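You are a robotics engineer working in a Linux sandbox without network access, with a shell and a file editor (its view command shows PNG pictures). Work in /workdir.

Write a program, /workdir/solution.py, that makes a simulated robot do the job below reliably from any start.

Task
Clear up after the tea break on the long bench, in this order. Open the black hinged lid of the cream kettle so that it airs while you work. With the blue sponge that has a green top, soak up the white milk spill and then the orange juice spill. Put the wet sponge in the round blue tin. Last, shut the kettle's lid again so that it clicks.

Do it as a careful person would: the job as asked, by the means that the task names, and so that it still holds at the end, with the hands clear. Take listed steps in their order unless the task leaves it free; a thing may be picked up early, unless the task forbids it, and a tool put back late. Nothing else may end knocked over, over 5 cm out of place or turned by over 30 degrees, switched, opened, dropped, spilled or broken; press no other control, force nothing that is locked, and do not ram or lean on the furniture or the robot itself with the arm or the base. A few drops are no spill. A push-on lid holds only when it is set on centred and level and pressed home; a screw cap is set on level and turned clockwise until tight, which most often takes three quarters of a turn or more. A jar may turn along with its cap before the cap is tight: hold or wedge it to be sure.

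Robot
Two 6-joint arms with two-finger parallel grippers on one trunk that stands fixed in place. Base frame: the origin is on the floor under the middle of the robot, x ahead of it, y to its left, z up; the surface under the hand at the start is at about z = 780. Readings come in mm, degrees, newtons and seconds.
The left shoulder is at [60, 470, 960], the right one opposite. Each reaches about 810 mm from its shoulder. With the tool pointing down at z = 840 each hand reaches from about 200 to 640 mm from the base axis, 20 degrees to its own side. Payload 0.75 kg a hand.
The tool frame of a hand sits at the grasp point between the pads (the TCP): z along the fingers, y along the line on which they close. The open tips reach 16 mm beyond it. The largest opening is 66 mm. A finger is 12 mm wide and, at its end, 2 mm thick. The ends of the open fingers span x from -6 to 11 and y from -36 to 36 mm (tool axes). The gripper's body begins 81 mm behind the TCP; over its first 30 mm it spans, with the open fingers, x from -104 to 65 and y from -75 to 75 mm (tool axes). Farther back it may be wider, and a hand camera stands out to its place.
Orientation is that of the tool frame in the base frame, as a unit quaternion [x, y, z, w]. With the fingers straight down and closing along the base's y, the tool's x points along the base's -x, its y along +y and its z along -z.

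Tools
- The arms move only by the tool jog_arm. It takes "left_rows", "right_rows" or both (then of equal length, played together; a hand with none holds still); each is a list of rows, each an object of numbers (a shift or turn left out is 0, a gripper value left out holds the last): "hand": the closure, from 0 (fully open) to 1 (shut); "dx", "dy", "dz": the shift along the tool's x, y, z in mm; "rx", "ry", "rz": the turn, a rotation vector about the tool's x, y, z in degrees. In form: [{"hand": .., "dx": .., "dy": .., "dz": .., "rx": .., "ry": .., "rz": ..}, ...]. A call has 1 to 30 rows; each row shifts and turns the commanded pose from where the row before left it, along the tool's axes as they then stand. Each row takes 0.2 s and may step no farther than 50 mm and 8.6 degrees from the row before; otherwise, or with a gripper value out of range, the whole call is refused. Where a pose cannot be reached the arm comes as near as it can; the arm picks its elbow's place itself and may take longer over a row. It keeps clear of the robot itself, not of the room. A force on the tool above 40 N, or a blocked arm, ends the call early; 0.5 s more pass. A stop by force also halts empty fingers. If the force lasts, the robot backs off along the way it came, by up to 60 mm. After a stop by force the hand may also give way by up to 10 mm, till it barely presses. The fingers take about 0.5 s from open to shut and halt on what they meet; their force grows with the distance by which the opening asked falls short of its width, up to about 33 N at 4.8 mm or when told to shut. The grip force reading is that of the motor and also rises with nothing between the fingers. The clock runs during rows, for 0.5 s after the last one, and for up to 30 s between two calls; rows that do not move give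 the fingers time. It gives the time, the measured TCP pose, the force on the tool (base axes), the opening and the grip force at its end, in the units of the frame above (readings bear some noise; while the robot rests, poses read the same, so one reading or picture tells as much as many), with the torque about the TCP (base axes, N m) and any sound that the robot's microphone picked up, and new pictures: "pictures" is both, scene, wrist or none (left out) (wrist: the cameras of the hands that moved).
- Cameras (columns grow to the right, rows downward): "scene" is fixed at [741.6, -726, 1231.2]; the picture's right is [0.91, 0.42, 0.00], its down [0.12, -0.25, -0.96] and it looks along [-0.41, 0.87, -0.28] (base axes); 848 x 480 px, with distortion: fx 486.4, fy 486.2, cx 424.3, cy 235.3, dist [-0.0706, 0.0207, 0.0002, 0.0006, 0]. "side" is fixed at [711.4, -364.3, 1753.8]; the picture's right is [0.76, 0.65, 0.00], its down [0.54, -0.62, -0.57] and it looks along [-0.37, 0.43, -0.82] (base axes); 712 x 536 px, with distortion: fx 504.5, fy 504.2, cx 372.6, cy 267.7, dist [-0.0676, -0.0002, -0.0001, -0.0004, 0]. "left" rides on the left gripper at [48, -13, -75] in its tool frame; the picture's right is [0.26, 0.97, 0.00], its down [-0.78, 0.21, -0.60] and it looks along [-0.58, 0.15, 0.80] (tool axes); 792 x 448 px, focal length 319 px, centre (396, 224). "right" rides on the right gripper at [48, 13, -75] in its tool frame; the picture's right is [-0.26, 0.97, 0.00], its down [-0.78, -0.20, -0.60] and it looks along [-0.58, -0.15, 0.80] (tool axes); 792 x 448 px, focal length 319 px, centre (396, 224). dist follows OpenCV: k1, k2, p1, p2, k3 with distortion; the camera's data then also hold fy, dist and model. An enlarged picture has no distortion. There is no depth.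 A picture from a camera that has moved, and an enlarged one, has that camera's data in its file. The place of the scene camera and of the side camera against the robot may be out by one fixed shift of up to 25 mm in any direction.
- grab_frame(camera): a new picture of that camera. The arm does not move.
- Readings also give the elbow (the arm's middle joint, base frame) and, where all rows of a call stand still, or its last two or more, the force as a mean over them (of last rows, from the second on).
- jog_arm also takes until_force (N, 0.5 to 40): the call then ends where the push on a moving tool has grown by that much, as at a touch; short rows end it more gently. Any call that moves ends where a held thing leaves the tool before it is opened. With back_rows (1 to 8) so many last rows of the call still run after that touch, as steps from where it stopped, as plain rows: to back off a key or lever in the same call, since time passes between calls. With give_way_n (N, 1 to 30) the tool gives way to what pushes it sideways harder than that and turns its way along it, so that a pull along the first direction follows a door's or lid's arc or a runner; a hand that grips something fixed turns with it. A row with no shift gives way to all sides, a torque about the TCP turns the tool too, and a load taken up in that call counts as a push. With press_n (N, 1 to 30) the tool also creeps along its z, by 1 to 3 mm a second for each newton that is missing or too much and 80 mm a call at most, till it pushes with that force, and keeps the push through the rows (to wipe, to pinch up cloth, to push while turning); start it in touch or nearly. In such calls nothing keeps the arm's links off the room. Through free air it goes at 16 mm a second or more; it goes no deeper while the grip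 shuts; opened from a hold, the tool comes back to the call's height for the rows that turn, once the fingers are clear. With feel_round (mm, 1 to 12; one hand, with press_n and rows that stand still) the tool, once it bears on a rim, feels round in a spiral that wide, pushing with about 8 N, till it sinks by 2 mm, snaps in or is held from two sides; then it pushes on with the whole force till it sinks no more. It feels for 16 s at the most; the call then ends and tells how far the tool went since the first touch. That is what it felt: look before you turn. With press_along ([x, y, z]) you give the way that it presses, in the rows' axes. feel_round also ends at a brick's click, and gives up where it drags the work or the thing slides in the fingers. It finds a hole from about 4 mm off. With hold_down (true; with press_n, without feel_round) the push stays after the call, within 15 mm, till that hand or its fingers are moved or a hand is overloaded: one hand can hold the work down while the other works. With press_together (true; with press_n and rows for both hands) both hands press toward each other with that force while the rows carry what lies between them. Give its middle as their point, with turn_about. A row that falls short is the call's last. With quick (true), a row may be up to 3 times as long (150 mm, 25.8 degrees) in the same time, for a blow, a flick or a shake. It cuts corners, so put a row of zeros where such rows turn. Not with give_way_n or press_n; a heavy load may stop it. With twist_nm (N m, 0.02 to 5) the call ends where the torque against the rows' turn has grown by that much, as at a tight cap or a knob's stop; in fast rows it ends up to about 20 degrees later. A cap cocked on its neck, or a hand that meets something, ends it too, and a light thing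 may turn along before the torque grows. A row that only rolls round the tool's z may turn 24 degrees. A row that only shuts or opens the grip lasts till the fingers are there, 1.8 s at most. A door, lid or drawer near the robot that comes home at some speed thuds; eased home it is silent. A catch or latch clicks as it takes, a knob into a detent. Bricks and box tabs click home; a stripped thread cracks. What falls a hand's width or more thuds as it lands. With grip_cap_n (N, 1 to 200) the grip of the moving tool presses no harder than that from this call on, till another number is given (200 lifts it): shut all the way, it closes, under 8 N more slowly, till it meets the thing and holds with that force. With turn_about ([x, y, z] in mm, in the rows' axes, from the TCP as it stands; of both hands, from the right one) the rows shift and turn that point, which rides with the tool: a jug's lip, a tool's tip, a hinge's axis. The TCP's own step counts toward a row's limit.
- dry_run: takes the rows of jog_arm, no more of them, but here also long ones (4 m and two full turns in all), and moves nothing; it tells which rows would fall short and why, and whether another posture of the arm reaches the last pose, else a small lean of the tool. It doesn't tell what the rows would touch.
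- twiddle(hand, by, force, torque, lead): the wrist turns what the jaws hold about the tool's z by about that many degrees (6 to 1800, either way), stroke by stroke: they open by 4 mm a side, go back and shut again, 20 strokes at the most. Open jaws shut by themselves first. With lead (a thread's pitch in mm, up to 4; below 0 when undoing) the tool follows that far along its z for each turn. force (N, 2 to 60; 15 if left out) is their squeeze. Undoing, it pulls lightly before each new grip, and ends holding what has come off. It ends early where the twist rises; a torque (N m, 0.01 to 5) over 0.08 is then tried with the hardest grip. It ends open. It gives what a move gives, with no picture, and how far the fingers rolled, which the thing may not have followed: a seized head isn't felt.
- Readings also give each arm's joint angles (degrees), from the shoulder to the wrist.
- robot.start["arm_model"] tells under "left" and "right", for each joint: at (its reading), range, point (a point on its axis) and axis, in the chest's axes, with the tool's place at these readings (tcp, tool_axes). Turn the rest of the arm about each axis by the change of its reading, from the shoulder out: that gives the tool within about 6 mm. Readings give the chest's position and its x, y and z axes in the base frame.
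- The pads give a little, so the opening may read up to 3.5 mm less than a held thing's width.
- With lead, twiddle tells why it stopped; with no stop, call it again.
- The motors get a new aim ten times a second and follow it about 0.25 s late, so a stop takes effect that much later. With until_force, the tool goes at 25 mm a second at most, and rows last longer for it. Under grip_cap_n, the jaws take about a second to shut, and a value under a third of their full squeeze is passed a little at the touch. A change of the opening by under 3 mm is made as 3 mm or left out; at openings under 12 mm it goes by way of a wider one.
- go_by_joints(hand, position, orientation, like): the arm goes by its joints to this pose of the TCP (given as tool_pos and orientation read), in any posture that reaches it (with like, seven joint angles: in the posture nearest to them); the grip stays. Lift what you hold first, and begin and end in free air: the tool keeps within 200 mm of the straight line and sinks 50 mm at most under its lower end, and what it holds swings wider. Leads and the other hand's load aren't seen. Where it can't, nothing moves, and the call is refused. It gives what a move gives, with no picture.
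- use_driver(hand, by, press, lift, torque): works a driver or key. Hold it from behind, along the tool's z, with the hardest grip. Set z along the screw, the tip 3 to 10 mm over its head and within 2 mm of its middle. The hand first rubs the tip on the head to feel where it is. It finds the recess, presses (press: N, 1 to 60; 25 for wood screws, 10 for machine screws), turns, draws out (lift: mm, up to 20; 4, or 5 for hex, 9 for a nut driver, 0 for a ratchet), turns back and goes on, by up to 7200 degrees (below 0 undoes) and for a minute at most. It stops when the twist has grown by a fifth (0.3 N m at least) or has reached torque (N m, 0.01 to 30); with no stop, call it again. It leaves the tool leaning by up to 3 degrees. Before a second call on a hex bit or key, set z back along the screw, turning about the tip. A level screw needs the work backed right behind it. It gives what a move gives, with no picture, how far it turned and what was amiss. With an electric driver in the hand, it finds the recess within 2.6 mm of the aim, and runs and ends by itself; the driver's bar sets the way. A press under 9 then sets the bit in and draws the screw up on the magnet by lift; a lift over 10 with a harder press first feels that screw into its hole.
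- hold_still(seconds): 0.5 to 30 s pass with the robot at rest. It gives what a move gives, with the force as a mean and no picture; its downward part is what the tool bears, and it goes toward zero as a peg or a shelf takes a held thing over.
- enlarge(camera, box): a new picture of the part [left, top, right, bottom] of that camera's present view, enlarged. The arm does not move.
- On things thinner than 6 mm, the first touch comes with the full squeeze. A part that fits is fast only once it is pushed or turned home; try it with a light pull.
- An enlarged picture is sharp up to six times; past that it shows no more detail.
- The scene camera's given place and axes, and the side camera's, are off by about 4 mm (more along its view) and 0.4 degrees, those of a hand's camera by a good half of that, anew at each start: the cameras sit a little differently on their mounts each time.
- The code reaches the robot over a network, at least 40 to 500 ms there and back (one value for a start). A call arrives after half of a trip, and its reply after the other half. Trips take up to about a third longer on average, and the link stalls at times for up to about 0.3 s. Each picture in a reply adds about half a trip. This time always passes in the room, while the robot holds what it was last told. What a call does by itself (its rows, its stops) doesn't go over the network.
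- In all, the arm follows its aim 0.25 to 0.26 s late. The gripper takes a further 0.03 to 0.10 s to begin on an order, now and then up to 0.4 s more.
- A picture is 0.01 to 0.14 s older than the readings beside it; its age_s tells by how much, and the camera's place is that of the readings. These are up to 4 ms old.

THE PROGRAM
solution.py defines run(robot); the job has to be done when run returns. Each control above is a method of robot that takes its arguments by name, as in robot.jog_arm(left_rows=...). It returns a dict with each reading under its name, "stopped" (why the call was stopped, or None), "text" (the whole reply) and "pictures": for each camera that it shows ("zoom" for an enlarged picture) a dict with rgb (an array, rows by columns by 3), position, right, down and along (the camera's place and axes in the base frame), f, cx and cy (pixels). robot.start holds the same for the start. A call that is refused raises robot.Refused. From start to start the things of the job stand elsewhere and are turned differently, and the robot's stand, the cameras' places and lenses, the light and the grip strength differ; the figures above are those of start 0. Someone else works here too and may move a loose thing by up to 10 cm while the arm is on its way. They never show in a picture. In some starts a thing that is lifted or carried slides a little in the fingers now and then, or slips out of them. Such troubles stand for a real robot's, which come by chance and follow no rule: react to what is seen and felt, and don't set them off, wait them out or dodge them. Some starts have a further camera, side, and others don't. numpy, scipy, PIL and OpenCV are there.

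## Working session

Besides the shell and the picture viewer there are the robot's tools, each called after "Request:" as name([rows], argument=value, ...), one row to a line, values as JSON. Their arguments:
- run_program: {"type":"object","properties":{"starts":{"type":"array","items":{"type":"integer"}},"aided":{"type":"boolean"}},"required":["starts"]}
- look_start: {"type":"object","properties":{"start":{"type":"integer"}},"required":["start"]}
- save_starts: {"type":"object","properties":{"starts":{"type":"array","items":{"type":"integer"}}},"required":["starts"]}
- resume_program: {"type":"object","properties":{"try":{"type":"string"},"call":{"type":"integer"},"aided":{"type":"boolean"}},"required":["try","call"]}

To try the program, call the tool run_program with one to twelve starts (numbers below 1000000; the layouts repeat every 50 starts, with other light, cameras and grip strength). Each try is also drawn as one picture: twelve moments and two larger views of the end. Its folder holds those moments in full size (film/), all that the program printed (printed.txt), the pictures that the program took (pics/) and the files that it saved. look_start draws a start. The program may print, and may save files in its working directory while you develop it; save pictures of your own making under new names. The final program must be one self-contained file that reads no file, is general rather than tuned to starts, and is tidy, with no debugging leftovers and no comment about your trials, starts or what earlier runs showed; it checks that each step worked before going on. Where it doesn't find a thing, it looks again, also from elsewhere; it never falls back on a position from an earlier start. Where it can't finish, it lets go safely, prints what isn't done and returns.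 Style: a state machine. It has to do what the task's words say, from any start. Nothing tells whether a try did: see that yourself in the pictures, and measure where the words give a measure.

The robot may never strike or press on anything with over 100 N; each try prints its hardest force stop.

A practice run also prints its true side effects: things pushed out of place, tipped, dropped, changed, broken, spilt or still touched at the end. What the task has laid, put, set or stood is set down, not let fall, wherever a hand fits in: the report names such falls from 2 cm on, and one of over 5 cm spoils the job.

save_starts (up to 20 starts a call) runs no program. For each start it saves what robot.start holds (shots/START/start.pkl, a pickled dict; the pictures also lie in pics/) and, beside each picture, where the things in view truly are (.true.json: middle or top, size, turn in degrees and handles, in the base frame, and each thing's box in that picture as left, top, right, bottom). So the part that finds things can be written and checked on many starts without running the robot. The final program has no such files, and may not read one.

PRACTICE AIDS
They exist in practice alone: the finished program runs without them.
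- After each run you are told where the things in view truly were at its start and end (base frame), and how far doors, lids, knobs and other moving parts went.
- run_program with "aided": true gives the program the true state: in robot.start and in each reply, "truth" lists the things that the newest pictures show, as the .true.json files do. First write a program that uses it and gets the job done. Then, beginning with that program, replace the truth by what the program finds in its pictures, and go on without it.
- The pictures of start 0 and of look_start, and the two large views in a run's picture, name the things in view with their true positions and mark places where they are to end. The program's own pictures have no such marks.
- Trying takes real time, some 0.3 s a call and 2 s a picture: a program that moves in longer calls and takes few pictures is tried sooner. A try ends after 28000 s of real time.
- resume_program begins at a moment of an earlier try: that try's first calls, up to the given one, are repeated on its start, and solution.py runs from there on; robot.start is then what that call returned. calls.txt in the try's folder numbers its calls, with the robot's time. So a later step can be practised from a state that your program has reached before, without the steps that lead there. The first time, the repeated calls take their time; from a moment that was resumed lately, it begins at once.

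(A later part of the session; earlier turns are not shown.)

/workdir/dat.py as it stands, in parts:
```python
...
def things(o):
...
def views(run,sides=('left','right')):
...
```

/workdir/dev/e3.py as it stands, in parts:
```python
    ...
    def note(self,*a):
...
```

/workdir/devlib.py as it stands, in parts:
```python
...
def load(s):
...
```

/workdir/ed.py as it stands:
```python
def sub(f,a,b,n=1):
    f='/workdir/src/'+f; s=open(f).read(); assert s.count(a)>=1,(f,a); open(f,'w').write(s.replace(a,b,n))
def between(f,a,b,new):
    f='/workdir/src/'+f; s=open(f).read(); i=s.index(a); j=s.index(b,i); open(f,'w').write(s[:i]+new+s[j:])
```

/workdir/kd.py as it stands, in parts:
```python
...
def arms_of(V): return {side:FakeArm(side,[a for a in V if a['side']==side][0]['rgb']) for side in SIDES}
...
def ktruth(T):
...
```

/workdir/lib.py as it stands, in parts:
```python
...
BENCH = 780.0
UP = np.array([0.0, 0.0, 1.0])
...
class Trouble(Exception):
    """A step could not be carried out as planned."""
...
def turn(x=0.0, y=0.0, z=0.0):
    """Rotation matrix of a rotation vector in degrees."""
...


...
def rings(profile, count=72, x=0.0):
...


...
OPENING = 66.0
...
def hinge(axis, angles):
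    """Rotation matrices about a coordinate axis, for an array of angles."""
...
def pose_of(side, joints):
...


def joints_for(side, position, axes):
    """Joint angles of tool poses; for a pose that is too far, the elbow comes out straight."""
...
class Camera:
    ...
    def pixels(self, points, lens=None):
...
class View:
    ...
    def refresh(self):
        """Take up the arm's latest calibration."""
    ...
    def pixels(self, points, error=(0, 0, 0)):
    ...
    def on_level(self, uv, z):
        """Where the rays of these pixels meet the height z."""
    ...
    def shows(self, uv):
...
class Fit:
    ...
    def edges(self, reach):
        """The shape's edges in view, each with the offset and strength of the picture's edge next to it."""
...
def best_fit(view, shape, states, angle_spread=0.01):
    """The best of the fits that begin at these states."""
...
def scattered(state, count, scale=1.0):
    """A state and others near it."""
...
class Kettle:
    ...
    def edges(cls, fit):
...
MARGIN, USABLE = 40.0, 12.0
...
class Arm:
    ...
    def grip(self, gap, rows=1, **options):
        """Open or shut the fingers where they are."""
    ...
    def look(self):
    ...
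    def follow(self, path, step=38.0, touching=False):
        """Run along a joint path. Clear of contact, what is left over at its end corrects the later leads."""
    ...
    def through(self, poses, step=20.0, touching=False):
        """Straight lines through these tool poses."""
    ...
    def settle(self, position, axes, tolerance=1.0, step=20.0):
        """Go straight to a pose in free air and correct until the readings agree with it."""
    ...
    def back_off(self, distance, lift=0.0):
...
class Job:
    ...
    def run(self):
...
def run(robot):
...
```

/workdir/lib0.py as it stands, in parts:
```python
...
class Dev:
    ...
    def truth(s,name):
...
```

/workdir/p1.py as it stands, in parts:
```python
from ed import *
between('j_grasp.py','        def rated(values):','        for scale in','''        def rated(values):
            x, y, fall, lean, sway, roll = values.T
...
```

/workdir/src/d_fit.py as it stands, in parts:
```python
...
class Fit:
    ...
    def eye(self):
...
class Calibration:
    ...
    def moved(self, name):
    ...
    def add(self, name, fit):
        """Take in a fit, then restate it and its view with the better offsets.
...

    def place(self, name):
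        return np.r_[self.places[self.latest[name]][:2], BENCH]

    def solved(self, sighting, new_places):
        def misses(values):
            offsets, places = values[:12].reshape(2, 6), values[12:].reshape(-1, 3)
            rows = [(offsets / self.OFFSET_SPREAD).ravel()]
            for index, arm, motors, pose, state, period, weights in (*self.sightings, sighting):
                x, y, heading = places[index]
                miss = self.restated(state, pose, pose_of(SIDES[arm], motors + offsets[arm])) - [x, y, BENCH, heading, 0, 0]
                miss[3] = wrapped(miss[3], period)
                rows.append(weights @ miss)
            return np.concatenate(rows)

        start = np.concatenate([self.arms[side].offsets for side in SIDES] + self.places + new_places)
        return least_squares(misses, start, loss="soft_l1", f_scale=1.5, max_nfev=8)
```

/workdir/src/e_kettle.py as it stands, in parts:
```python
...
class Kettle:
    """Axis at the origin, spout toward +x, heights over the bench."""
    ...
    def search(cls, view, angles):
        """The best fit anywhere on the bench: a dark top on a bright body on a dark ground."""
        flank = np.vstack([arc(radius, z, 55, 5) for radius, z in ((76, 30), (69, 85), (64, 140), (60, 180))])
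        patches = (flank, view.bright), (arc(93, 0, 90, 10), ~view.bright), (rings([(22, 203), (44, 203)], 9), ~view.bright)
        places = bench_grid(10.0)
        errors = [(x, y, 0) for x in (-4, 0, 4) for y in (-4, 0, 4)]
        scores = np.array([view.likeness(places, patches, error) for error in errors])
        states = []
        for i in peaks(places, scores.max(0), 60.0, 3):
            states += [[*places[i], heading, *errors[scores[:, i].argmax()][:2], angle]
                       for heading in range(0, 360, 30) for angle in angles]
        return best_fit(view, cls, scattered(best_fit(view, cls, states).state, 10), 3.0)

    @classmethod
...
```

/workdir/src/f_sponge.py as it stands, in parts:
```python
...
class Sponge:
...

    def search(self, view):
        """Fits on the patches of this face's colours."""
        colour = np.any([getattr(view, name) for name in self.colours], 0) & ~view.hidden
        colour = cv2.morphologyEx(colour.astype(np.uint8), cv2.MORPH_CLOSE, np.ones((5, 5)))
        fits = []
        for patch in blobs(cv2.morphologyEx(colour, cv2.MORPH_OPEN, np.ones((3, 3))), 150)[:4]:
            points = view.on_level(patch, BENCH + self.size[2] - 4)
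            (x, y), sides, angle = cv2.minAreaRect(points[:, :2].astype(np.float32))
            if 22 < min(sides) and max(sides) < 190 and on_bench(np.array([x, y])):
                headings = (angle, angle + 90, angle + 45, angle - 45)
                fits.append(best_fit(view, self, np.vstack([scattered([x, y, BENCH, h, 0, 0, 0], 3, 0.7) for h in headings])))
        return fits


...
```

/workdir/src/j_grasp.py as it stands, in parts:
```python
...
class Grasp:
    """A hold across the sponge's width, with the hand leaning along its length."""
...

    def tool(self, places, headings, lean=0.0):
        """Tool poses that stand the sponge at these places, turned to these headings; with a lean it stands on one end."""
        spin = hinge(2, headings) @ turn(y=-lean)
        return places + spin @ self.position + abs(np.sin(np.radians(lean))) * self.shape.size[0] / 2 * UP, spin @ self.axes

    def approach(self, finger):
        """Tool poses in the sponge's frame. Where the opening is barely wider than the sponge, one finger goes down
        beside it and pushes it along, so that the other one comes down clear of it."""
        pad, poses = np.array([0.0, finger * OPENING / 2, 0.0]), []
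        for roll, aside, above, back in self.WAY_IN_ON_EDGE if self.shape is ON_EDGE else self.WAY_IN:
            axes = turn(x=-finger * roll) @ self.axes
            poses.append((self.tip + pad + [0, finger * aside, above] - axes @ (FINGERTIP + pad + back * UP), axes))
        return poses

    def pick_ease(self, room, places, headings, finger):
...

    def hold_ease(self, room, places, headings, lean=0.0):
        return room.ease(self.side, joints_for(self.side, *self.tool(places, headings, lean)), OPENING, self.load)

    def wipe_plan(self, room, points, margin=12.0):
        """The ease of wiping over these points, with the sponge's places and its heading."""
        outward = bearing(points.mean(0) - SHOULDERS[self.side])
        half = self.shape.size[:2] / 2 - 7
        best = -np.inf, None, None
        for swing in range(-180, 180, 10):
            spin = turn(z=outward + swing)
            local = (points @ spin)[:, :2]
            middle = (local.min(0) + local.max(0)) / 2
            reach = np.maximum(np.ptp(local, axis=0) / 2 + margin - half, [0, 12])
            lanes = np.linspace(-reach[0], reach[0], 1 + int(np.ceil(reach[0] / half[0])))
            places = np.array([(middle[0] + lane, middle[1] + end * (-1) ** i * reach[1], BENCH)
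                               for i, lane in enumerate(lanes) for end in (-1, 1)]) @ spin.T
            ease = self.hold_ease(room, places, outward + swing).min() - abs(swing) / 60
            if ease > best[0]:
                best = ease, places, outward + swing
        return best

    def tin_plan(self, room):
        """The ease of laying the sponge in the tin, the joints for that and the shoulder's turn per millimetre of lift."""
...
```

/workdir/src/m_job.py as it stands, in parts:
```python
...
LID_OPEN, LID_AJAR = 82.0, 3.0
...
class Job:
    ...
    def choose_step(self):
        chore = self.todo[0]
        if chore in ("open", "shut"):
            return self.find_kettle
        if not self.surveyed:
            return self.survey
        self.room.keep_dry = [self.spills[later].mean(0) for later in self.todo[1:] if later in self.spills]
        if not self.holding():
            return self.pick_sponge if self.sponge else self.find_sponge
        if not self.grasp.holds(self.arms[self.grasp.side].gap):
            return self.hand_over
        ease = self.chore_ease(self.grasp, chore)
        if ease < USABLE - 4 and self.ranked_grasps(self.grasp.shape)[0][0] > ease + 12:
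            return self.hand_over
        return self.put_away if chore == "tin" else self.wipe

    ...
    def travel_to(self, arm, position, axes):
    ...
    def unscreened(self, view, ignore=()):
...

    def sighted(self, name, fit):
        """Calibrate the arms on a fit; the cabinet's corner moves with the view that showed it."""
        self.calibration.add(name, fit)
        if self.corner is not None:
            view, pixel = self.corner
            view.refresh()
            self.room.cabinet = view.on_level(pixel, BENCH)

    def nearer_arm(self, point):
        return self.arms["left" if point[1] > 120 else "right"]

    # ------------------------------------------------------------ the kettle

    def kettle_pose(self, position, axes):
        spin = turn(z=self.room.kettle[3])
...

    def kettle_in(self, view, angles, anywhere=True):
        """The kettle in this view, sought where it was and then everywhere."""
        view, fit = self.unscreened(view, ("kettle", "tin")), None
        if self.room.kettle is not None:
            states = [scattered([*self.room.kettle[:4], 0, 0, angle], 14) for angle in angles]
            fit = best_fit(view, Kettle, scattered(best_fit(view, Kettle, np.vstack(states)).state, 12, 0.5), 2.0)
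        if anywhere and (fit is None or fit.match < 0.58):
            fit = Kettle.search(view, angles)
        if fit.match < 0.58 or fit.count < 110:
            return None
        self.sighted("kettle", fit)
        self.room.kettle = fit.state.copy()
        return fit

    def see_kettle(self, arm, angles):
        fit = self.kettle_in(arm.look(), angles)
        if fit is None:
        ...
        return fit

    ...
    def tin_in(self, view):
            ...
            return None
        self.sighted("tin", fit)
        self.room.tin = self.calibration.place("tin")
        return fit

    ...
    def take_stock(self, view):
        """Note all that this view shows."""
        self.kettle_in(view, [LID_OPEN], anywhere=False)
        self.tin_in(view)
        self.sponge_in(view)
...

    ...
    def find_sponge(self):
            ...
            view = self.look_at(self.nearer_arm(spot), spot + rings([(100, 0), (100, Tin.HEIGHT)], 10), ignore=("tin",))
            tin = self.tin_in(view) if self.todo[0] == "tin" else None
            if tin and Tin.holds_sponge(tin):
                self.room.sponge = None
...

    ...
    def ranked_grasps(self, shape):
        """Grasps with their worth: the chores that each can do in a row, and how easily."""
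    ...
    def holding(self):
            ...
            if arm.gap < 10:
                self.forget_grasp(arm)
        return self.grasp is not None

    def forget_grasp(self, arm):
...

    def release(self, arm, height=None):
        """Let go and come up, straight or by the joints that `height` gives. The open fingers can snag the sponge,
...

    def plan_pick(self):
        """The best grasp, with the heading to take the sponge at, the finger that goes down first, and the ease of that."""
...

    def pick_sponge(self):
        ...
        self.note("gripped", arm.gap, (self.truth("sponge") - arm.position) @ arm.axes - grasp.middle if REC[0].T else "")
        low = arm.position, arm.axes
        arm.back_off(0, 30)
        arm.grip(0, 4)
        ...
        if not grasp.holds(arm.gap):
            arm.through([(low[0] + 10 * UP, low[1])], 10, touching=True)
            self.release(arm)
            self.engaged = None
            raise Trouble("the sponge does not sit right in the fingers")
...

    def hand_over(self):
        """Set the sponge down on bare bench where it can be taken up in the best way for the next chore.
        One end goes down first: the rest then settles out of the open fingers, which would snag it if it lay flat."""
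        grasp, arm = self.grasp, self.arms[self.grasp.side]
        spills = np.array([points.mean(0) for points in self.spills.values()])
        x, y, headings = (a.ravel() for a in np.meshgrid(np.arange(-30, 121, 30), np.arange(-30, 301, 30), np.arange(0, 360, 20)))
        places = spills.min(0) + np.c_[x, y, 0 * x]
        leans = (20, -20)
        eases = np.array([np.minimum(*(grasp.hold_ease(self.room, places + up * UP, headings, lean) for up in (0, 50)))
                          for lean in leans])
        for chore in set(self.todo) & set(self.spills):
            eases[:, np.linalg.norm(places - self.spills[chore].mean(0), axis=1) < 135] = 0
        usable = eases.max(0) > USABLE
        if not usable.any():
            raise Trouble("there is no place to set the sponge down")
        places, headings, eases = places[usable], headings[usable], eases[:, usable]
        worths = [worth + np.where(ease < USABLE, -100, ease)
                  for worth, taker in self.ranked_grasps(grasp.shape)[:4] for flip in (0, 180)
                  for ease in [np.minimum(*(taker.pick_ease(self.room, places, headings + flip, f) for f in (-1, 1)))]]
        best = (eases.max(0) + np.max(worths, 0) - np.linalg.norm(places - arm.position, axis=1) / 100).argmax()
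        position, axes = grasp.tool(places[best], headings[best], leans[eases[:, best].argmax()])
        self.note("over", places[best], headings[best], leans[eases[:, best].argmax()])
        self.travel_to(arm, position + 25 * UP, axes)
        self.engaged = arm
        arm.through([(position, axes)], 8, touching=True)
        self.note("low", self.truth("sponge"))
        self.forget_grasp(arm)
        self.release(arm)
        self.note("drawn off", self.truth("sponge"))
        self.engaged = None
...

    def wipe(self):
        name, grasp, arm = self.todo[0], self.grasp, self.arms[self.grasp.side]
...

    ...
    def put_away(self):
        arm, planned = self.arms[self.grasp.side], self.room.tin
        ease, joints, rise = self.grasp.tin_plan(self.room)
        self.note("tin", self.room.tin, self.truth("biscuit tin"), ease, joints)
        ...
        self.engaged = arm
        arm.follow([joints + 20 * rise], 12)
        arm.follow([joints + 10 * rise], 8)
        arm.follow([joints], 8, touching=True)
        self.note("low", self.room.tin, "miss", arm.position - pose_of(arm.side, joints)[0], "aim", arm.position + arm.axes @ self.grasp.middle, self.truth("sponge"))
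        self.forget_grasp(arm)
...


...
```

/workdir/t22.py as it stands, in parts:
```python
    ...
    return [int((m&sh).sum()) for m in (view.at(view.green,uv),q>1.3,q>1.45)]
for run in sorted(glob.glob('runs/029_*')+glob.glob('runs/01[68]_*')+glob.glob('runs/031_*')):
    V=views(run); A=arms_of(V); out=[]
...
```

```bash
cd /workdir; export OMP_NUM_THREADS=1; cat > p2.py <<'EOF'
from ed import *
# sponge colour mask
between('f_sponge.py','    def search(self, view):','        fits = []','''    def mask(self, view):
        return np.any([getattr(view, name) for name in self.colours], 0) & ~view.hidden

    def search(self, view):
        """Fits on the patches of this face's colours."""
        colour = cv2.morphologyEx(self.mask(view).astype(np.uint8), cv2.MORPH_CLOSE, np.ones((5, 5)))
''')
between('j_grasp.py','    def tool(self, places','    def approach','''    def tool(self, places, headings):
        """Tool poses that stand the sponge at these places, turned to these headings."""
        spin = hinge(2, headings)
        return places + spin @ self.position, spin @ self.axes

''')
between('j_grasp.py','    def hold_ease','    def wipe_plan','''    def hold_ease(self, room, places, headings):
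        return room.ease(self.side, joints_for(self.side, *self.tool(places, headings)), OPENING, self.load)

''')
between('m_job.py','    def release(self','    def plan_pick','''    def release(self, arm, shape, rise=None):
        """Let go and come up, straight or by so much of the joints' `rise` per millimetre. A sponge that hangs on
        a fingertip keeps its place in the picture meanwhile; shutting and opening the fingers strips it off."""
        joints = arm.intended
        position, axes = pose_of(arm.side, joints)

        def outline_from(up):
            arm.follow([joints_for(arm.side, position + up * UP, axes) if rise is None else joints + up * rise], 10)
            return shape.mask(arm.look())

        for _ in range(5):
            arm.grip(OPENING, 2)
            self.note("opened", self.truth("sponge"))
            outline = outline_from(10)
            for up in (28, 48):
                before, outline = outline, outline_from(up)
                self.note("risen", (before & outline).sum() / ((before | outline).sum() + 1.0), outline.sum(), self.truth("sponge"))
                if (before & outline).sum() > 0.9 * (before | outline).sum() + 500:
                    break
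            else:
                return
            outline_from(13)
            arm.grip(0, grip_cap_n=200)
        raise Trouble("the sponge clings to the fingers")

''')
sub('m_job.py','''            arm.through([(low[0] + 10 * UP, low[1])], 10, touching=True)
            self.release(arm)
''','''            arm.back_off(0, Grasp.FALL - 30)
            self.release(arm, grasp.shape)
''')
sub('m_job.py','''        low = arm.position, arm.axes
''','')
between('m_job.py','    def hand_over(self)','    def wipe(self)','''    def hand_over(self):
        """Put the sponge down on bare bench where it can be taken up in the best way for the next chore."""
        grasp, arm = self.grasp, self.arms[self.grasp.side]
        spills = np.array([points.mean(0) for points in self.spills.values()])
        x, y, headings = (a.ravel() for a in np.meshgrid(np.arange(-30, 121, 30), np.arange(-30, 301, 30), np.arange(0, 360, 20)))
        places = spills.min(0) + np.c_[x, y, 0 * x]
        eases = np.minimum(*(grasp.hold_ease(self.room, places + up * UP, headings) for up in (10, 70)))
        for chore in set(self.todo) & set(self.spills):
            eases[np.linalg.norm(places - self.spills[chore].mean(0), axis=1) < 135] = 0
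        usable = eases > USABLE
        if not usable.any():
            raise Trouble("there is no place to set the sponge down")
        places, headings, eases = places[usable], headings[usable], eases[usable]
        worths = [worth + np.where(ease < USABLE, -100, ease)
                  for worth, taker in self.ranked_grasps(grasp.shape)[:4] for flip in (0, 180)
                  for ease in [np.minimum(*(taker.pick_ease(self.room, places, headings + flip, f) for f in (-1, 1)))]]
        best = (eases + np.max(worths, 0) - np.linalg.norm(places - arm.position, axis=1) / 100).argmax()
        position, axes = grasp.tool(places[best] + Grasp.FALL * UP, headings[best])
        self.note("over", places[best], headings[best])
        self.travel_to(arm, position + 20 * UP, axes)
        self.engaged = arm
        arm.settle(position, axes, 2.0, 8)
        self.note("low", self.truth("sponge"))
        self.forget_grasp(arm)
        self.release(arm, grasp.shape)
        self.engaged = None
        return self.choose_step

''')
sub('m_job.py','''        arm.follow([joints + 20 * rise], 12)
        arm.follow([joints + 10 * rise], 8)
        arm.follow([joints], 8, touching=True)
''','''        for up in (25, 8, 0):
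            arm.follow([joints + up * rise], 10)
''')
sub('m_job.py','''        self.forget_grasp(arm)
        self.release(arm, lambda up: joints + up * rise)
''','''        self.forget_grasp(arm)
        self.release(arm, grasp.shape, rise)
''')
sub('m_job.py','''        arm, planned = self.arms[self.grasp.side], self.room.tin
        ease, joints, rise = self.grasp.tin_plan(self.room)''','''        grasp, arm, planned = self.grasp, self.arms[self.grasp.side], self.room.tin
        ease, joints, rise = grasp.tin_plan(self.room)''')
sub('m_job.py','if ease < USABLE - 4 and','if ease < USABLE - 3 and')
# fused places
between('m_job.py','    def sighted(self','    def nearer_arm','''    def sighted(self, name, fit):
        """Calibrate the arms on a fit, and bring the places of the things into line with that."""
        self.calibration.add(name, fit)
        places = self.calibration.standing()
        if "kettle" in places:
            self.room.kettle = np.r_[places["kettle"], 0, 0, fit.angle if name == "kettle" else self.room.kettle[6]]
        if "tin" in places:
            self.room.tin = places["tin"][:3]
        if self.corner is not None:
            view, pixel = self.corner
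            view.refresh()
            self.room.cabinet = view.on_level(pixel, BENCH)

''')
sub('m_job.py','''        self.room.kettle = fit.state.copy()
''','')
sub('m_job.py','''        self.room.tin = self.calibration.place("tin")
''','')
between('d_fit.py','    def place(self, name)','    def solved','''    def standing(self):
        """Place and heading of each thing that has been seen since it last moved."""
        return {name: np.insert(self.places[index], 2, BENCH) for name, index in self.latest.items()}

''')
sub('m_job.py','''        self.kettle_in(view, [LID_OPEN], anywhere=False)
''','''        if np.linalg.norm(view.eye() - self.room.kettle[:3]) < 600:
            self.kettle_in(view, [LID_OPEN], anywhere=False)
''')
sub('m_job.py','''            tin = self.tin_in(view) if self.todo[0] == "tin" else None
''','''            tin = self.todo[0] == "tin" and np.linalg.norm(spot - self.room.tin) < 200 and self.tin_in(view)
''')
EOF
PYTHONPATH=. python p2.py; ./mk.sh d2; grep -B4 -A3 "press_lid" runs/032_start5/notes.txt | cut -c1-200; tail -12 runs/032_start5/fits.txt
```

```text
[84] 218s drawn off [567 -53 800] [572 -50 822] 
[87] 228s tinfit [561.6 -41.6 781.9 33.1 0.8 0.8] 0.87 139 
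[87] 228s cal tin r 1.31 [-5.1 13.2] 
[89] 233s cal kettle r 0.91 [-8.7 13.2] 
[92] 246s TROUBLE press_lid the kettle is not where it was [567 -53 800] 
[97] 255s cal kettle r 4.38 [8.2 14.2] 
[100] 263s cal kettle r 1.04 [-1.9 -2.2] 
[103] 270s cal kettle r 0.40 [-0.9 -1.2] 
24 [329.4 -146.4 779.7 92.6 -0.1 -0.1 2.7] 0.85 225 tip [12.6 -1.3 251.6]
34 [330.1 -152.8 780.8 89.6 0.1 0.3 81.4] 0.80 238 tip [-99.8 -1.9 294.4]
36 [341.2 -164.9 790 84.3 -1.1 -0.9 82.1] 0.75 181 tip [504.6 115.7 460.8]
40 [337.2 -159.2 781.1 92.4 -1 -0.8 82.8] 0.78 124 tip [142.8 73.6 437.8]
42 none
89 [318 -138.3 771.5 92  2.6 1.5 -1.3] 0.70 250 tip [-12.3 5 399.5]
92 none
97 [333.7 -136.2 782.1 92.9 1.6 -0.9 82.6] 0.70 215 tip [-2.5 -2.9 389.9]
100 [324.5 -150.8 781.6 90.5 -0 -0.1 81.4] 0.83 266 tip [-110.9 -14.8 306.2]
103 [324.7 -150.7 780.8 90.6 -0 -0.1 81.4] 0.82 287 tip [-88.8 1.2 288.8]
110 [327.1 -147.8 780.1 91.5 -0.9 -0.6 1.4] 0.87 197 tip [12.9 2.6 274.4]
115 [326.3 -146.1 778.9 91.5 0.1 -0.5 3.1] 0.86 214 tip [14.7 0.6 253.5]
```

```bash
cd /workdir; export OMP_NUM_THREADS=1; cat kd.py; cat > t33.py <<'EOF'
"lid state discrimination on logged views"
from kd import *
import sys,glob
from multiprocessing import Pool
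def one(run):
    V=views(run); A=arms_of(V); log=pickle.load(open(f'{run}/log.pkl','rb')); out=[]
    for v in V[:60]:
        T=things(log[v['i']][2])
        if 'kettle' not in T or 'kettle lid' not in T or v['gap']<60: continue
        view=A[v['side']].view(v); k=np.array(ktruth(T)); e=(view.eye()-k[:3])@turn(z=k[3])
        if np.linalg.norm(e)>600 or e[2]<380 or 10<k[6]<70: continue
        if view.shows(view.pixels(k[:3]+rings([(75,0),(60,200)],6))).mean()<.6: continue
        f=[best_fit(view,Kettle,scattered(best_fit(view,Kettle,scattered([*k[:6],a],14)).state,12,.5),2.0) for a in (0,82)]
        o=k[6]>45
        out.append((round(f[int(o)].match-f[int(not o)].match,2),run[5:],v['i'],'open' if o else 'shut',e.astype(int).tolist(),round(f[int(o)].match,2),round(f[int(not o)].match,2)))
    return out
R=sorted(sum(Pool(2).map(one,glob.glob('runs/032_*')+glob.glob('runs/029_*')),[]))
print(len(R)); [print(*r) for r in R[:22]]
EOF
python t33.py
```

```text
from lib import *
from dat import *
from mont import montage
from devlib import load
np.set_printoptions(precision=1,suppress=True,linewidth=200)
class FakeArm:
    def __init__(s,side,rgb): s.side=side; s.camera=Camera(side); s.camera.calibrate(rgb); s.offsets=np.zeros(6)
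    joints=property(lambda s:s.motors+s.offsets); position=property(lambda s:pose_of(s.side,s.joints)[0]); axes=property(lambda s:pose_of(s.side,s.joints)[1])
    def view(s,v): s.motors=joints_for(s.side,v['p'],v['R']); s.gap=v['gap']; return View(s,v['rgb'])
def arms_of(V): return {side:FakeArm(side,[a for a in V if a['side']==side][0]['rgb']) for side in SIDES}
def sview(s,side):
    d,T=load(s); rgb=d['pictures'][side]['rgb']
    return FakeArm(side,rgb).view(dict(rgb=rgb,p=np.array(d[side+'_tool_pos']),R=Rot.from_quat(d[side+'_orientation']).as_matrix(),gap=66)),rgb,T
def ktruth(T):
    k=T['kettle']; h=k['yaw']+180; c=np.array(k['centre'],float)+turn(z=h)@[28,0,0]
    return [c[0],c[1],780,h,0,0,T['kettle lid']['now']]
def gam(rgb,g=.65): return (255*(rgb[...,::-1]/255)**g).astype(np.uint8)
def draw(f,rgb,zoom=1):
    im=cv2.resize(gam(rgb),None,fx=zoom,fy=zoom,interpolation=cv2.INTER_CUBIC)
    pts,mv,n,t,found,w=f.edges(3); uv=t-found[:,None]*n
    for a,b,c in zip(uv,found,w):
        cv2.circle(im,np.int32((a+.5)*zoom*16-8),12,(0,255,0) if abs(b)<1.3 and c>.5 else (0,0,255),-1,cv2.LINE_AA,4)
    return im
def crop(im,f,zoom,size=200):
    u,v=(f.pixels(np.array([[0,0,30.]]))[0]*zoom).astype(int); im=np.pad(im,((2000,2000),(2000,2000),(0,0))); s=size*zoom//2
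    return im[v+2000-s:v+2000+s,u+2000-s:u+2000+s]
96
-0.03 032_start11 110 open [167, -25, 542] 0.7 0.73
-0.0 032_start10 76 open [280, -62, 469] 0.66 0.66
0.01 029_start14 118 open [149, -19, 425] 0.62 0.61
0.01 029_start22 68 open [148, 61, 537] 0.72 0.7
0.01 032_start11 80 open [133, 41, 553] 0.69 0.68
0.02 029_start22 93 open [146, 57, 488] 0.7 0.68
0.02 032_start16 70 open [144, 152, 472] 0.71 0.7
0.02 032_start8 77 open [292, 48, 439] 0.8 0.78
0.03 029_start37 76 open [36, 112, 429] 0.71 0.68
0.03 032_start11 135 open [242, 13, 475] 0.66 0.63
0.03 032_start15 83 open [-12, 16, 524] 0.75 0.71
0.03 032_start5 89 open [-9, 24, 490] 0.75 0.71
0.03 032_start8 59 open [192, 3, 403] 0.73 0.7
0.04 032_start1 86 open [-27, 23, 552] 0.72 0.68
0.04 032_start11 82 open [160, -10, 533] 0.66 0.62
0.04 032_start11 108 open [166, -22, 508] 0.64 0.6
0.05 029_start36 113 open [-135, 95, 509] 0.59 0.54
0.05 032_start19 117 open [50, -20, 531] 0.74 0.68
0.05 032_start8 104 open [4, -59, 544] 0.79 0.74
0.06 029_start37 51 open [174, -1, 450] 0.72 0.66
0.06 029_start37 58 open [173, 0, 452] 0.7 0.63
0.06 029_start37 70 open [37, 112, 431] 0.73 0.67
```

```bash
cd /workdir; export OMP_NUM_THREADS=1; cat > t33.py <<'EOF'
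"lid state discrimination on logged views"
from kd import *
import sys,glob
from multiprocessing import Pool
def share(f):
    p,mv,n,t,found,w=f.edges(3); g=w*np.exp(-(found/1.3)**2/2); return round(g[mv].sum()/(mv.sum()+5),2),int(mv.sum())
def one(run):
    V=views(run); A=arms_of(V); log=pickle.load(open(f'{run}/log.pkl','rb')); out=[]
    for v in V[:60]:
        T=things(log[v['i']][2])
        if 'kettle' not in T or 'kettle lid' not in T or v['gap']<60: continue
        view=A[v['side']].view(v); k=np.array(ktruth(T)); e=(view.eye()-k[:3])@turn(z=k[3])
        if np.linalg.norm(e)>600 or e[2]<380 or 10<k[6]<70: continue
        if view.shows(view.pixels(k[:3]+rings([(75,0),(60,200)],6))).mean()<.6: continue
        f=[best_fit(view,Kettle,scattered(best_fit(view,Kettle,scattered([*k[:6],a],14)).state,12,.5),2.0) for a in (0,82)]
        o=k[6]>45
        out.append((int(o),share(f[1]),share(f[0]),run[5:],v['i'],e.astype(int).tolist(),round(f[1].match,2),round(f[0].match,2)))
    return out
R=sorted(sum(Pool(2).map(one,glob.glob('runs/032_*')+glob.glob('runs/029_*')+glob.glob('runs/031_*')),[]))
pickle.dump(R,open('lid.pkl','wb'))
S=[r for r in R if not r[0]]; O=[r for r in R if r[0]]
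print(len(S),len(O)); [print(*r) for r in S[-8:]+O[:12]]
print('shut: shut-open', sorted(round(r[-1]-r[-2],2) for r in S))
EOF
python t33.py | sed 's/np.float64//g'
```

```text
54 63
0 ((0.37), 164) ((0.87), 182) 032_start6 20 [27, -17, 393] 0.52 0.85
0 ((0.38), 150) ((0.87), 186) 032_start1 18 [35, -9, 388] 0.57 0.85
0 ((0.38), 152) ((0.86), 186) 032_start15 17 [37, -10, 385] 0.57 0.84
0 ((0.39), 68) ((0.83), 134) 032_start1 0 [78, 78, 454] 0.63 0.84
0 ((0.39), 157) ((0.89), 181) 032_start20 18 [31, -18, 387] 0.57 0.87
0 ((0.44), 64) ((0.75), 124) 031_start3 0 [102, 96, 453] 0.66 0.74
0 ((0.49), 64) ((0.84), 130) 031_start34 0 [83, 71, 455] 0.71 0.85
0 ((0.58), 36) ((0.81), 77) 031_start18 4 [151, 96, 468] 0.72 0.82
1 ((0.0), 0) ((0.25), 47) 032_start19 58 [167, 19, 417] 0.83 0.66
1 ((0.0), 0) ((0.37), 58) 032_start10 76 [280, -62, 469] 0.66 0.66
1 ((0.0), 0) ((0.4), 27) 032_start11 106 [249, -23, 509] 0.69 0.63
1 ((0.0), 0) ((0.43), 102) 029_start22 91 [81, 13, 567] 0.71 0.58
1 ((0.0), 0) ((0.44), 68) 032_start4 69 [292, 11, 449] 0.66 0.6
1 ((0.0), 0) ((0.46), 41) 032_start16 66 [155, -65, 477] 0.75 0.6
1 ((0.0), 0) ((0.5), 17) 032_start8 77 [292, 48, 439] 0.8 0.78
1 ((0.0), 0) ((0.56), 78) 032_start16 89 [172, 11, 428] 0.74 0.62
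1 ((0.0), 0) ((0.58), 106) 032_start5 87 [-1, 15, 472] 0.79 0.69
1 ((0.0), 0) ((0.6), 101) 032_start4 51 [192, -7, 421] 0.74 0.65
1 ((0.36), 25) ((0.54), 96) 029_start37 58 [173, 0, 452] 0.7 0.62
1 ((0.47), 24) ((0.59), 96) 029_start37 51 [174, -1, 450] 0.72 0.65
shut: shut-open [(-0.03), (-0.02), (0.03), (0.03), (0.04), (0.05), (0.06), (0.08), (0.08), (0.09), (0.09), (0.1), (0.1), (0.13), (0.13), (0.14), (0.15), (0.15), (0.16), (0.16), (0.17), (0.18), (0.18), (0.2), (0.2), (0.21), (0.22), (0.22), (0.22), (0.25), (0.25), (0.27), (0.27), (0.27), (0.28), (0.28), (0.28), (0.29), (0.29), (0.29), (0.3), (0.31), (0.31), (0.31), (0.31), (0.32), (0.32), (0.32), (0.33), (0.33), (0.34), (0.34), (0.35), (0.47)]
```

```bash
cd /workdir; export OMP_NUM_THREADS=1; cat > p3.py <<'EOF'
from ed import *
between('m_job.py','    def kettle_in(self','    def see_kettle','''    def kettle_in(self, view, angles, anywhere=True):
        """The kettle in this view, sought where it was and then everywhere."""
        view, known = self.unscreened(view, ("kettle", "tin")), self.room.kettle
        believed = 0 if known is None else known[6]
        fit = None if known is None else Kettle.near(view, [*known[:4], 0, 0], angles, believed)
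        if anywhere and (fit is None or fit.match < 0.58):
            fit = Kettle.near(view, Kettle.search(view, angles).state[:6], angles, believed)
        if fit.match < 0.58 or fit.count < 110:
            return None
        self.sighted("kettle", fit)
        return fit

''')
sub('e_kettle.py','''        return best_fit(view, cls, scattered(best_fit(view, cls, states).state, 10), 3.0)
''','''        return best_fit(view, cls, states)

    @classmethod
    def near(cls, view, state, angles, believed):
        """The best fit near this state. From above the open mouth looks much like the shut lid, so belief counts too."""
        rough = [best_fit(view, cls, scattered([*state, angle], 14)) for angle in angles]
        fits = [best_fit(view, cls, scattered(fit.state, 12, 0.5), 2.0) for fit in rough]
        return max(fits, key=lambda fit: fit.match + 0.07 * (abs(fit.angle - believed) < 45))
''')
EOF
PYTHONPATH=. python p3.py; ./mk.sh d2; cat smoke.py | head -40; python smoke.py runs/018_start30 2>&1 | tail -5
```

```text
"replays a recorded run's replies (whatever the program asks), to catch plain coding errors"
import sys, pickle, runpy, os, tempfile
log=pickle.load(open(sys.argv[1]+'/log.pkl','rb'))
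class End(BaseException): pass
class R:
    Refused=type('Refused',(Exception,),{})
    start=log[0][2]; i=0
    def jog_arm(s,**k):
        pic='pictures' in k
        j=s.i+1
        side='left' if 'left_rows' in k else 'right'
        if pic:
            while j<len(log) and side not in log[j][2].get('pictures',{}): j+=1
        elif j<len(log) and 'pictures' in log[j][1]: j-=1
        if j>=len(log): raise End
        s.i=j; return log[j][2]
ns=runpy.run_path('solution.py'); os.chdir(tempfile.mkdtemp())
try: ns['run'](R())
except End: print('log ended')
print(open('notes.txt').read()[:1500] if os.path.exists('notes.txt') else '')
[35] 266s cal tin l 0.32 [1.2 -3.7] 
[35] 266s stock l {milk: [-39, 240], juice: [102, 387]} T [250 51] S [-117 570] C [71 546] 
[35] 266s corner [101 549 0] 
[35] 266s pick left 30 168.72 1 33.20 
```

Request:
run_program(starts=[50,51,56,61,64,66,71,78,80,88], aided=true)

```text
start 50: the program ran to its end; ended at 381 s after 144 calls; force stops 0; side effects: sponge was let fall 2 cm into its place; picture: runs/035_start50/film.png
truly, at the start (base frame, mm): kettle lid middle [381.0, -253.0, 979.0], turned to -0.0 degrees (shut 0.0, open 82.0); sponge middle [327.0, 237.0, 796.0]; biscuit tin middle [645.0, -167.0, 822.0], turned -141.0 degrees; kettle middle [380.0, -281.0, 878.0], turned -90.0 degrees; kettle switch middle [283.0, -305.0, 802.0], turned to -0.0 degrees (shut 0.0, open 14.0); old television middle [672.0, 640.0, 1272.0], turned -90.0 degrees
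truly, at the end (base frame, mm): kettle lid middle [381.0, -255.0, 979.0], turned to -0.0 degrees (shut 0.0, open 82.0); sponge middle [654.0, -161.0, 800.0]; biscuit tin middle [646.0, -170.0, 822.0], turned -140.0 degrees; yellow pot middle [400.0, -440.0, 830.0], turned -180.0 degrees; kettle middle [381.0, -283.0, 878.0], turned -88.0 degrees; old television middle [672.0, 640.0, 1272.0], turned -90.0 degrees; kettle switch middle [285.0, -310.0, 802.0], turned to 0.0 degrees (shut 0.0, open 14.0)
truly, parts that move: kettle lid turns from 0 (shut) to 82 (open) degrees: -0 at the start, -0 to 82 on the way, -0 at the end; kettle switch turns from 0 (shut) to 14 (open) degrees: -0 at the start, -0 to -0 on the way, 0 at the end
All done.

start 51: the program ran to its end; ended at 392 s after 149 calls; force stops 0; side effects: sponge was let fall 2 cm into its place; picture: runs/035_start51/film.png
truly, at the start (base frame, mm): kettle lid middle [330.0, -254.0, 979.0], turned to -0.0 degrees (shut 0.0, open 82.0); sponge middle [310.0, 282.0, 796.0]; biscuit tin middle [577.0, -79.0, 822.0], turned 175.0 degrees; kettle middle [330.0, -282.0, 878.0], turned -90.0 degrees; old television middle [623.0, 640.0, 1272.0], turned -90.0 degrees; kettle switch middle [233.0, -306.0, 802.0], turned to -0.0 degrees (shut 0.0, open 14.0); yellow pot middle [350.0, -440.0, 830.0], turned 180.0 degrees
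truly, at the end (base frame, mm): kettle lid middle [332.0, -253.0, 979.0], turned to -0.0 degrees (shut 0.0, open 82.0); sponge middle [573.0, -81.0, 800.0]; biscuit tin middle [575.0, -79.0, 822.0], turned 175.0 degrees; yellow pot middle [350.0, -440.0, 830.0], turned 180.0 degrees; old television middle [623.0, 640.0, 1272.0], turned -90.0 degrees; kettle middle [331.0, -281.0, 878.0], turned -90.0 degrees; kettle switch middle [235.0, -306.0, 802.0], turned to 0.0 degrees (shut 0.0, open 14.0)
truly, parts that move: kettle lid turns from 0 (shut) to 82 (open) degrees: -0 at the start, -0 to 82 on the way, -0 at the end; kettle switch turns from 0 (shut) to 14 (open) degrees: -0 at the start, -0 to -0 on the way, 0 at the end
All done.

start 56: the program ran to its end; ended at 442 s after 173 calls; force stops 0; side effects: none; picture: runs/035_start56/film.png
truly, at the start (base frame, mm): kettle lid middle [331.0, -303.0, 979.0], turned to -0.0 degrees (shut 0.0, open 82.0); sponge middle [308.0, 161.0, 796.0]; biscuit tin middle [563.0, -264.0, 822.0], turned 167.0 degrees; kettle middle [330.0, -331.0, 878.0], turned -90.0 degrees; old television middle [622.0, 590.0, 1272.0], turned -90.0 degrees; kettle switch middle [233.0, -355.0, 802.0], turned to -0.0 degrees (shut 0.0, open 14.0); yellow pot middle [350.0, -490.0, 830.0], turned -180.0 degrees
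truly, at the end (base frame, mm): kettle lid middle [333.0, -307.0, 979.0], turned to -0.0 degrees (shut 0.0, open 82.0); sponge middle [549.0, -248.0, 800.0]; biscuit tin middle [563.0, -264.0, 822.0], turned 167.0 degrees; old television middle [622.0, 590.0, 1272.0], turned -90.0 degrees; yellow pot middle [350.0, -490.0, 830.0], turned -180.0 degrees; kettle middle [334.0, -335.0, 878.0], turned -86.0 degrees; kettle switch middle [239.0, -366.0, 802.0], turned to 0.0 degrees (shut 0.0, open 14.0)
truly, parts that move: kettle lid turns from 0 (shut) to 82 (open) degrees: -0 at the start, -0 to 81.9 on the way, -0 at the end; kettle switch turns from 0 (shut) to 14 (open) degrees: -0 at the start, -0 to -0 on the way, 0 at the end
pick_sponge: the right arm stopped in row 4 (right hand): the held thing left the tool; the commanded pose is now the measured one
All done.

start 61: the program ran to its end; ended at 340 s after 145 calls; force stops 0; side effects: none; picture: runs/035_start61/film.png
truly, at the start (base frame, mm): kettle lid middle [331.0, -303.0, 979.0], turned to -0.0 degrees (shut 0.0, open 82.0); sponge middle [295.0, 264.0, 796.0]; biscuit tin middle [582.0, -288.0, 822.0], turned -10.0 degrees; old television middle [622.0, 590.0, 1272.0], turned -90.0 degrees; kettle middle [330.0, -331.0, 878.0], turned -90.0 degrees; kettle switch middle [233.0, -355.0, 802.0], turned to -0.0 degrees (shut 0.0, open 14.0); yellow pot middle [350.0, -490.0, 830.0], turned -180.0 degrees
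truly, at the end (base frame, mm): kettle lid middle [332.0, -304.0, 979.0], turned to -0.0 degrees (shut 0.0, open 82.0); sponge middle [596.0, -278.0, 800.0]; biscuit tin middle [582.0, -288.0, 822.0], turned -10.0 degrees; old television middle [622.0, 590.0, 1272.0], turned -90.0 degrees; yellow pot middle [350.0, -490.0, 830.0], turned -180.0 degrees; kettle middle [332.0, -332.0, 878.0], turned -89.0 degrees; kettle switch middle [236.0, -358.0, 802.0], turned to 0.0 degrees (shut 0.0, open 14.0)
truly, parts that move: kettle lid turns from 0 (shut) to 82 (open) degrees: -0 at the start, -0 to 81.9 on the way, -0 at the end; kettle switch turns from 0 (shut) to 14 (open) degrees: -0 at the start, -0 to -0 on the way, 0 at the end
All done.

start 64: the program ran to its end; ended at 406 s after 162 calls; force stops 0; side effects: none; picture: runs/035_start64/film.png
truly, at the start (base frame, mm): kettle lid middle [381.0, -403.0, 979.0], turned to -0.0 degrees (shut 0.0, open 82.0); sponge middle [294.0, 160.0, 796.0]; biscuit tin middle [636.0, -227.0, 822.0], turned -106.0 degrees; kettle middle [380.0, -431.0, 878.0], turned -90.0 degrees; kettle switch middle [283.0, -455.0, 802.0], turned to -0.0 degrees (shut 0.0, open 14.0); old television middle [672.0, 490.0, 1272.0], turned -90.0 degrees; yellow pot middle [400.0, -590.0, 830.0], turned -180.0 degrees
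truly, at the end (base frame, mm): kettle lid middle [381.0, -405.0, 979.0], turned to -0.0 degrees (shut 0.0, open 82.0); sponge middle [656.0, -229.0, 816.0]; biscuit tin middle [636.0, -227.0, 822.0], turned -106.0 degrees; kettle middle [381.0, -433.0, 878.0], turned -89.0 degrees; old television middle [672.0, 490.0, 1272.0], turned -90.0 degrees; kettle switch middle [285.0, -459.0, 802.0], turned to 0.0 degrees (shut 0.0, open 14.0); yellow pot middle [400.0, -590.0, 830.0], turned -180.0 degrees
truly, parts that move: kettle lid turns from 0 (shut) to 82 (open) degrees: -0 at the start, -0 to 81.9 on the way, -0 at the end; kettle switch turns from 0 (shut) to 14 (open) degrees: -0 at the start, -0 to -0 on the way, 0 at the end
pick_sponge: the sponge does not sit right in the fingers
All done.

start 66: the program ran to its end; ended at 268 s after 106 calls; force stops 0; side effects: none; picture: runs/035_start66/film.png
truly, at the start (base frame, mm): kettle lid middle [330.0, -154.0, 979.0], turned to -0.0 degrees (shut 0.0, open 82.0); sponge middle [290.0, 189.0, 796.0]; biscuit tin middle [593.0, 17.0, 822.0], turned -35.0 degrees; kettle middle [330.0, -182.0, 878.0], turned -90.0 degrees; kettle switch middle [233.0, -206.0, 802.0], turned to -0.0 degrees (shut 0.0, open 14.0); yellow pot middle [350.0, -340.0, 830.0], turned 180.0 degrees
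truly, at the end (base frame, mm): kettle lid middle [331.0, -155.0, 979.0], turned to -0.0 degrees (shut 0.0, open 82.0); sponge middle [579.0, 37.0, 800.0]; biscuit tin middle [591.0, 21.0, 822.0], turned -36.0 degrees; yellow pot middle [350.0, -340.0, 830.0], turned 180.0 degrees; old television middle [623.0, 740.0, 1272.0], turned -90.0 degrees
truly, parts that move: kettle lid turns from 0 (shut) to 82 (open) degrees: -0 at the start, -0 to 81.9 on the way, -0 at the end; kettle switch turns from 0 (shut) to 14 (open) degrees: -0 at the start, -0 to -0 on the way, 0 at the end
All done.

start 71: the program ran to its end; ended at 273 s after 108 calls; force stops 0; side effects: sponge was let fall 4 cm into its place; picture: runs/035_start71/film.png
truly, at the start (base frame, mm): kettle lid middle [380.0, -204.0, 979.0], turned to -0.0 degrees (shut 0.0, open 82.0); sponge middle [355.0, 256.0, 796.0]; biscuit tin middle [622.0, -26.0, 822.0], turned -27.0 degrees; kettle middle [380.0, -232.0, 878.0], turned -90.0 degrees; kettle switch middle [283.0, -256.0, 802.0], turned to -0.0 degrees (shut 0.0, open 14.0); yellow pot middle [400.0, -390.0, 830.0], turned 180.0 degrees; old television middle [673.0, 690.0, 1272.0], turned -90.0 degrees
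truly, at the end (base frame, mm): kettle lid middle [380.0, -207.0, 979.0], turned to -0.0 degrees (shut 0.0, open 82.0); sponge middle [593.0, -7.0, 800.0]; biscuit tin middle [621.0, -26.0, 822.0], turned -27.0 degrees; yellow pot middle [400.0, -390.0, 830.0], turned 180.0 degrees; kettle middle [380.0, -235.0, 878.0], turned -89.0 degrees; old television middle [673.0, 690.0, 1272.0], turned -90.0 degrees; kettle switch middle [284.0, -262.0, 802.0], turned to 0.0 degrees (shut 0.0, open 14.0)
truly, parts that move: kettle lid turns from 0 (shut) to 82 (open) degrees: -0 at the start, -0 to 81.9 on the way, -0 at the end; kettle switch turns from 0 (shut) to 14 (open) degrees: -0 at the start, -0 to -0 on the way, 0 at the end
All done.

start 78: the program ran to its end; ended at 450 s after 184 calls; force stops 0; side effects: sponge was let fall 3 cm into its place; picture: runs/035_start78/film.png
truly, at the start (base frame, mm): kettle lid middle [431.0, -253.0, 979.0], turned to -0.0 degrees (shut 0.0, open 82.0); sponge middle [337.0, 177.0, 796.0]; biscuit tin middle [681.0, -94.0, 822.0], turned -150.0 degrees; kettle middle [430.0, -281.0, 878.0], turned -90.0 degrees; kettle switch middle [333.0, -305.0, 802.0], turned to -0.0 degrees (shut 0.0, open 14.0)
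truly, at the end (base frame, mm): kettle lid middle [429.0, -255.0, 979.0], turned to -0.0 degrees (shut 0.0, open 82.0); sponge middle [677.0, -67.0, 800.0]; biscuit tin middle [677.0, -90.0, 822.0], turned -153.0 degrees; yellow pot middle [450.0, -440.0, 830.0], turned -180.0 degrees; kettle switch middle [334.0, -310.0, 802.0], turned to 0.0 degrees (shut 0.0, open 14.0); kettle middle [429.0, -283.0, 878.0], turned -88.0 degrees
truly, parts that move: kettle lid turns from 0 (shut) to 82 (open) degrees: -0 at the start, -0 to 82 on the way, -0 at the end; kettle switch turns from 0 (shut) to 14 (open) degrees: -0 at the start, -0 to -0 on the way, 0 at the end
pick_sponge: the right arm stopped in row 4 (right hand): the held thing left the tool; the commanded pose is now the measured one
pick_sponge: the right arm stopped in row 4 (right hand): the held thing left the tool; the commanded pose is now the measured one
All done.

start 80: the program ran to its end; ended at 698 s after 396 calls; force stops 3, the hardest at 45 N; side effects: sink sponge on the floor; picture: runs/035_start80/film.png
truly, at the start (base frame, mm): kettle lid middle [430.0, -354.0, 979.0], turned to -0.0 degrees (shut 0.0, open 82.0); sponge middle [342.0, 218.0, 796.0]; biscuit tin middle [682.0, -306.0, 822.0], turned -171.0 degrees; kettle middle [430.0, -382.0, 878.0], turned -90.0 degrees; kettle switch middle [333.0, -406.0, 802.0], turned to -0.0 degrees (shut 0.0, open 14.0); old television middle [723.0, 540.0, 1272.0], turned -90.0 degrees
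truly, at the end (base frame, mm): kettle lid middle [431.0, -404.0, 1036.0], turned to 81.9 degrees (shut 0.0, open 82.0); sponge middle [287.0, 87.0, 16.0]; biscuit tin middle [682.0, -306.0, 822.0], turned -171.0 degrees; kettle middle [430.0, -383.0, 878.0], turned -89.0 degrees; kettle switch middle [334.0, -408.0, 802.0], turned to 0.0 degrees (shut 0.0, open 14.0); yellow pot middle [450.0, -540.0, 830.0], turned 180.0 degrees; old television middle [723.0, 540.0, 1272.0], turned -90.0 degrees
truly, parts that move: kettle lid turns from 0 (shut) to 82 (open) degrees: -0 at the start, -0 to 81.9 on the way, 81.9 at the end; kettle switch turns from 0 (shut) to 14 (open) degrees: -0 at the start, -0 to -0 on the way, 0 at the end
wipe: the left arm stopped in row 12 (left hand): the force on the tool passed its limit at 40 N (the readings are from after the stop); the commanded pose is now the measured one
wipe: the left arm stopped in row 10 (left hand): the force on the tool passed its limit at 40 N (the readings are from after the stop); the commanded pose is now the measured one
wipe: the left arm stopped in row 11 (left hand): the force on the tool passed its limit at 45 N (the readings are from after the stop); the commanded pose is now the measured one
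find_sponge: the sponge is nowhere in sight
find_sponge: the sponge is nowhere in sight
find_sponge: the sponge is nowhere in sight
find_sponge: the sponge is nowhere in sight
find_sponge: the sponge is nowhere in sight
find_sponge: the sponge is nowhere in sight
find_sponge: the sponge is nowhere in sight
find_sponge: the sponge is nowhere in sight
find_sponge: the sponge is nowhere in sight
find_sponge: the sponge is nowhere in sight
find_sponge: the sponge is nowhere in sight
find_sponge: the sponge is nowhere in sight
find_sponge: the sponge is nowhere in sight
find_sponge: the sponge is nowhere in sight
find_sponge: the sponge is nowhere in sight
find_sponge: the sponge is nowhere in sight
Not done: soak up the milk; soak up the juice; put the sponge in the tin; shut the kettle's lid

start 88: the program ran to its end; ended at 363 s after 148 calls; force stops 0; side effects: sponge was let fall 2 cm into its place; picture: runs/035_start88/film.png
truly, at the start (base frame, mm): kettle lid middle [380.0, -304.0, 979.0], turned to -0.0 degrees (shut 0.0, open 82.0); sponge middle [303.0, 165.0, 796.0]; biscuit tin middle [642.0, -280.0, 822.0], turned -15.0 degrees; kettle middle [380.0, -332.0, 878.0], turned -90.0 degrees; old television middle [673.0, 590.0, 1272.0], turned -90.0 degrees; kettle switch middle [283.0, -356.0, 802.0], turned to -0.0 degrees (shut 0.0, open 14.0); yellow pot middle [400.0, -490.0, 830.0], turned 180.0 degrees
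truly, at the end (base frame, mm): kettle lid middle [380.0, -305.0, 979.0], turned to -0.0 degrees (shut 0.0, open 82.0); sponge middle [608.0, -277.0, 800.0]; biscuit tin middle [641.0, -287.0, 822.0], turned -13.0 degrees; yellow pot middle [400.0, -490.0, 830.0], turned 180.0 degrees; kettle middle [381.0, -333.0, 878.0], turned -88.0 degrees; old television middle [673.0, 590.0, 1272.0], turned -90.0 degrees; kettle switch middle [285.0, -360.0, 802.0], turned to 0.0 degrees (shut 0.0, open 14.0)
truly, parts that move: kettle lid turns from 0 (shut) to 82 (open) degrees: -0 at the start, -0 to 82 on the way, -0 at the end; kettle switch turns from 0 (shut) to 14 (open) degrees: -0 at the start, -0 to -0 on the way, 0 at the end
survey: not found: milk
All done.
```

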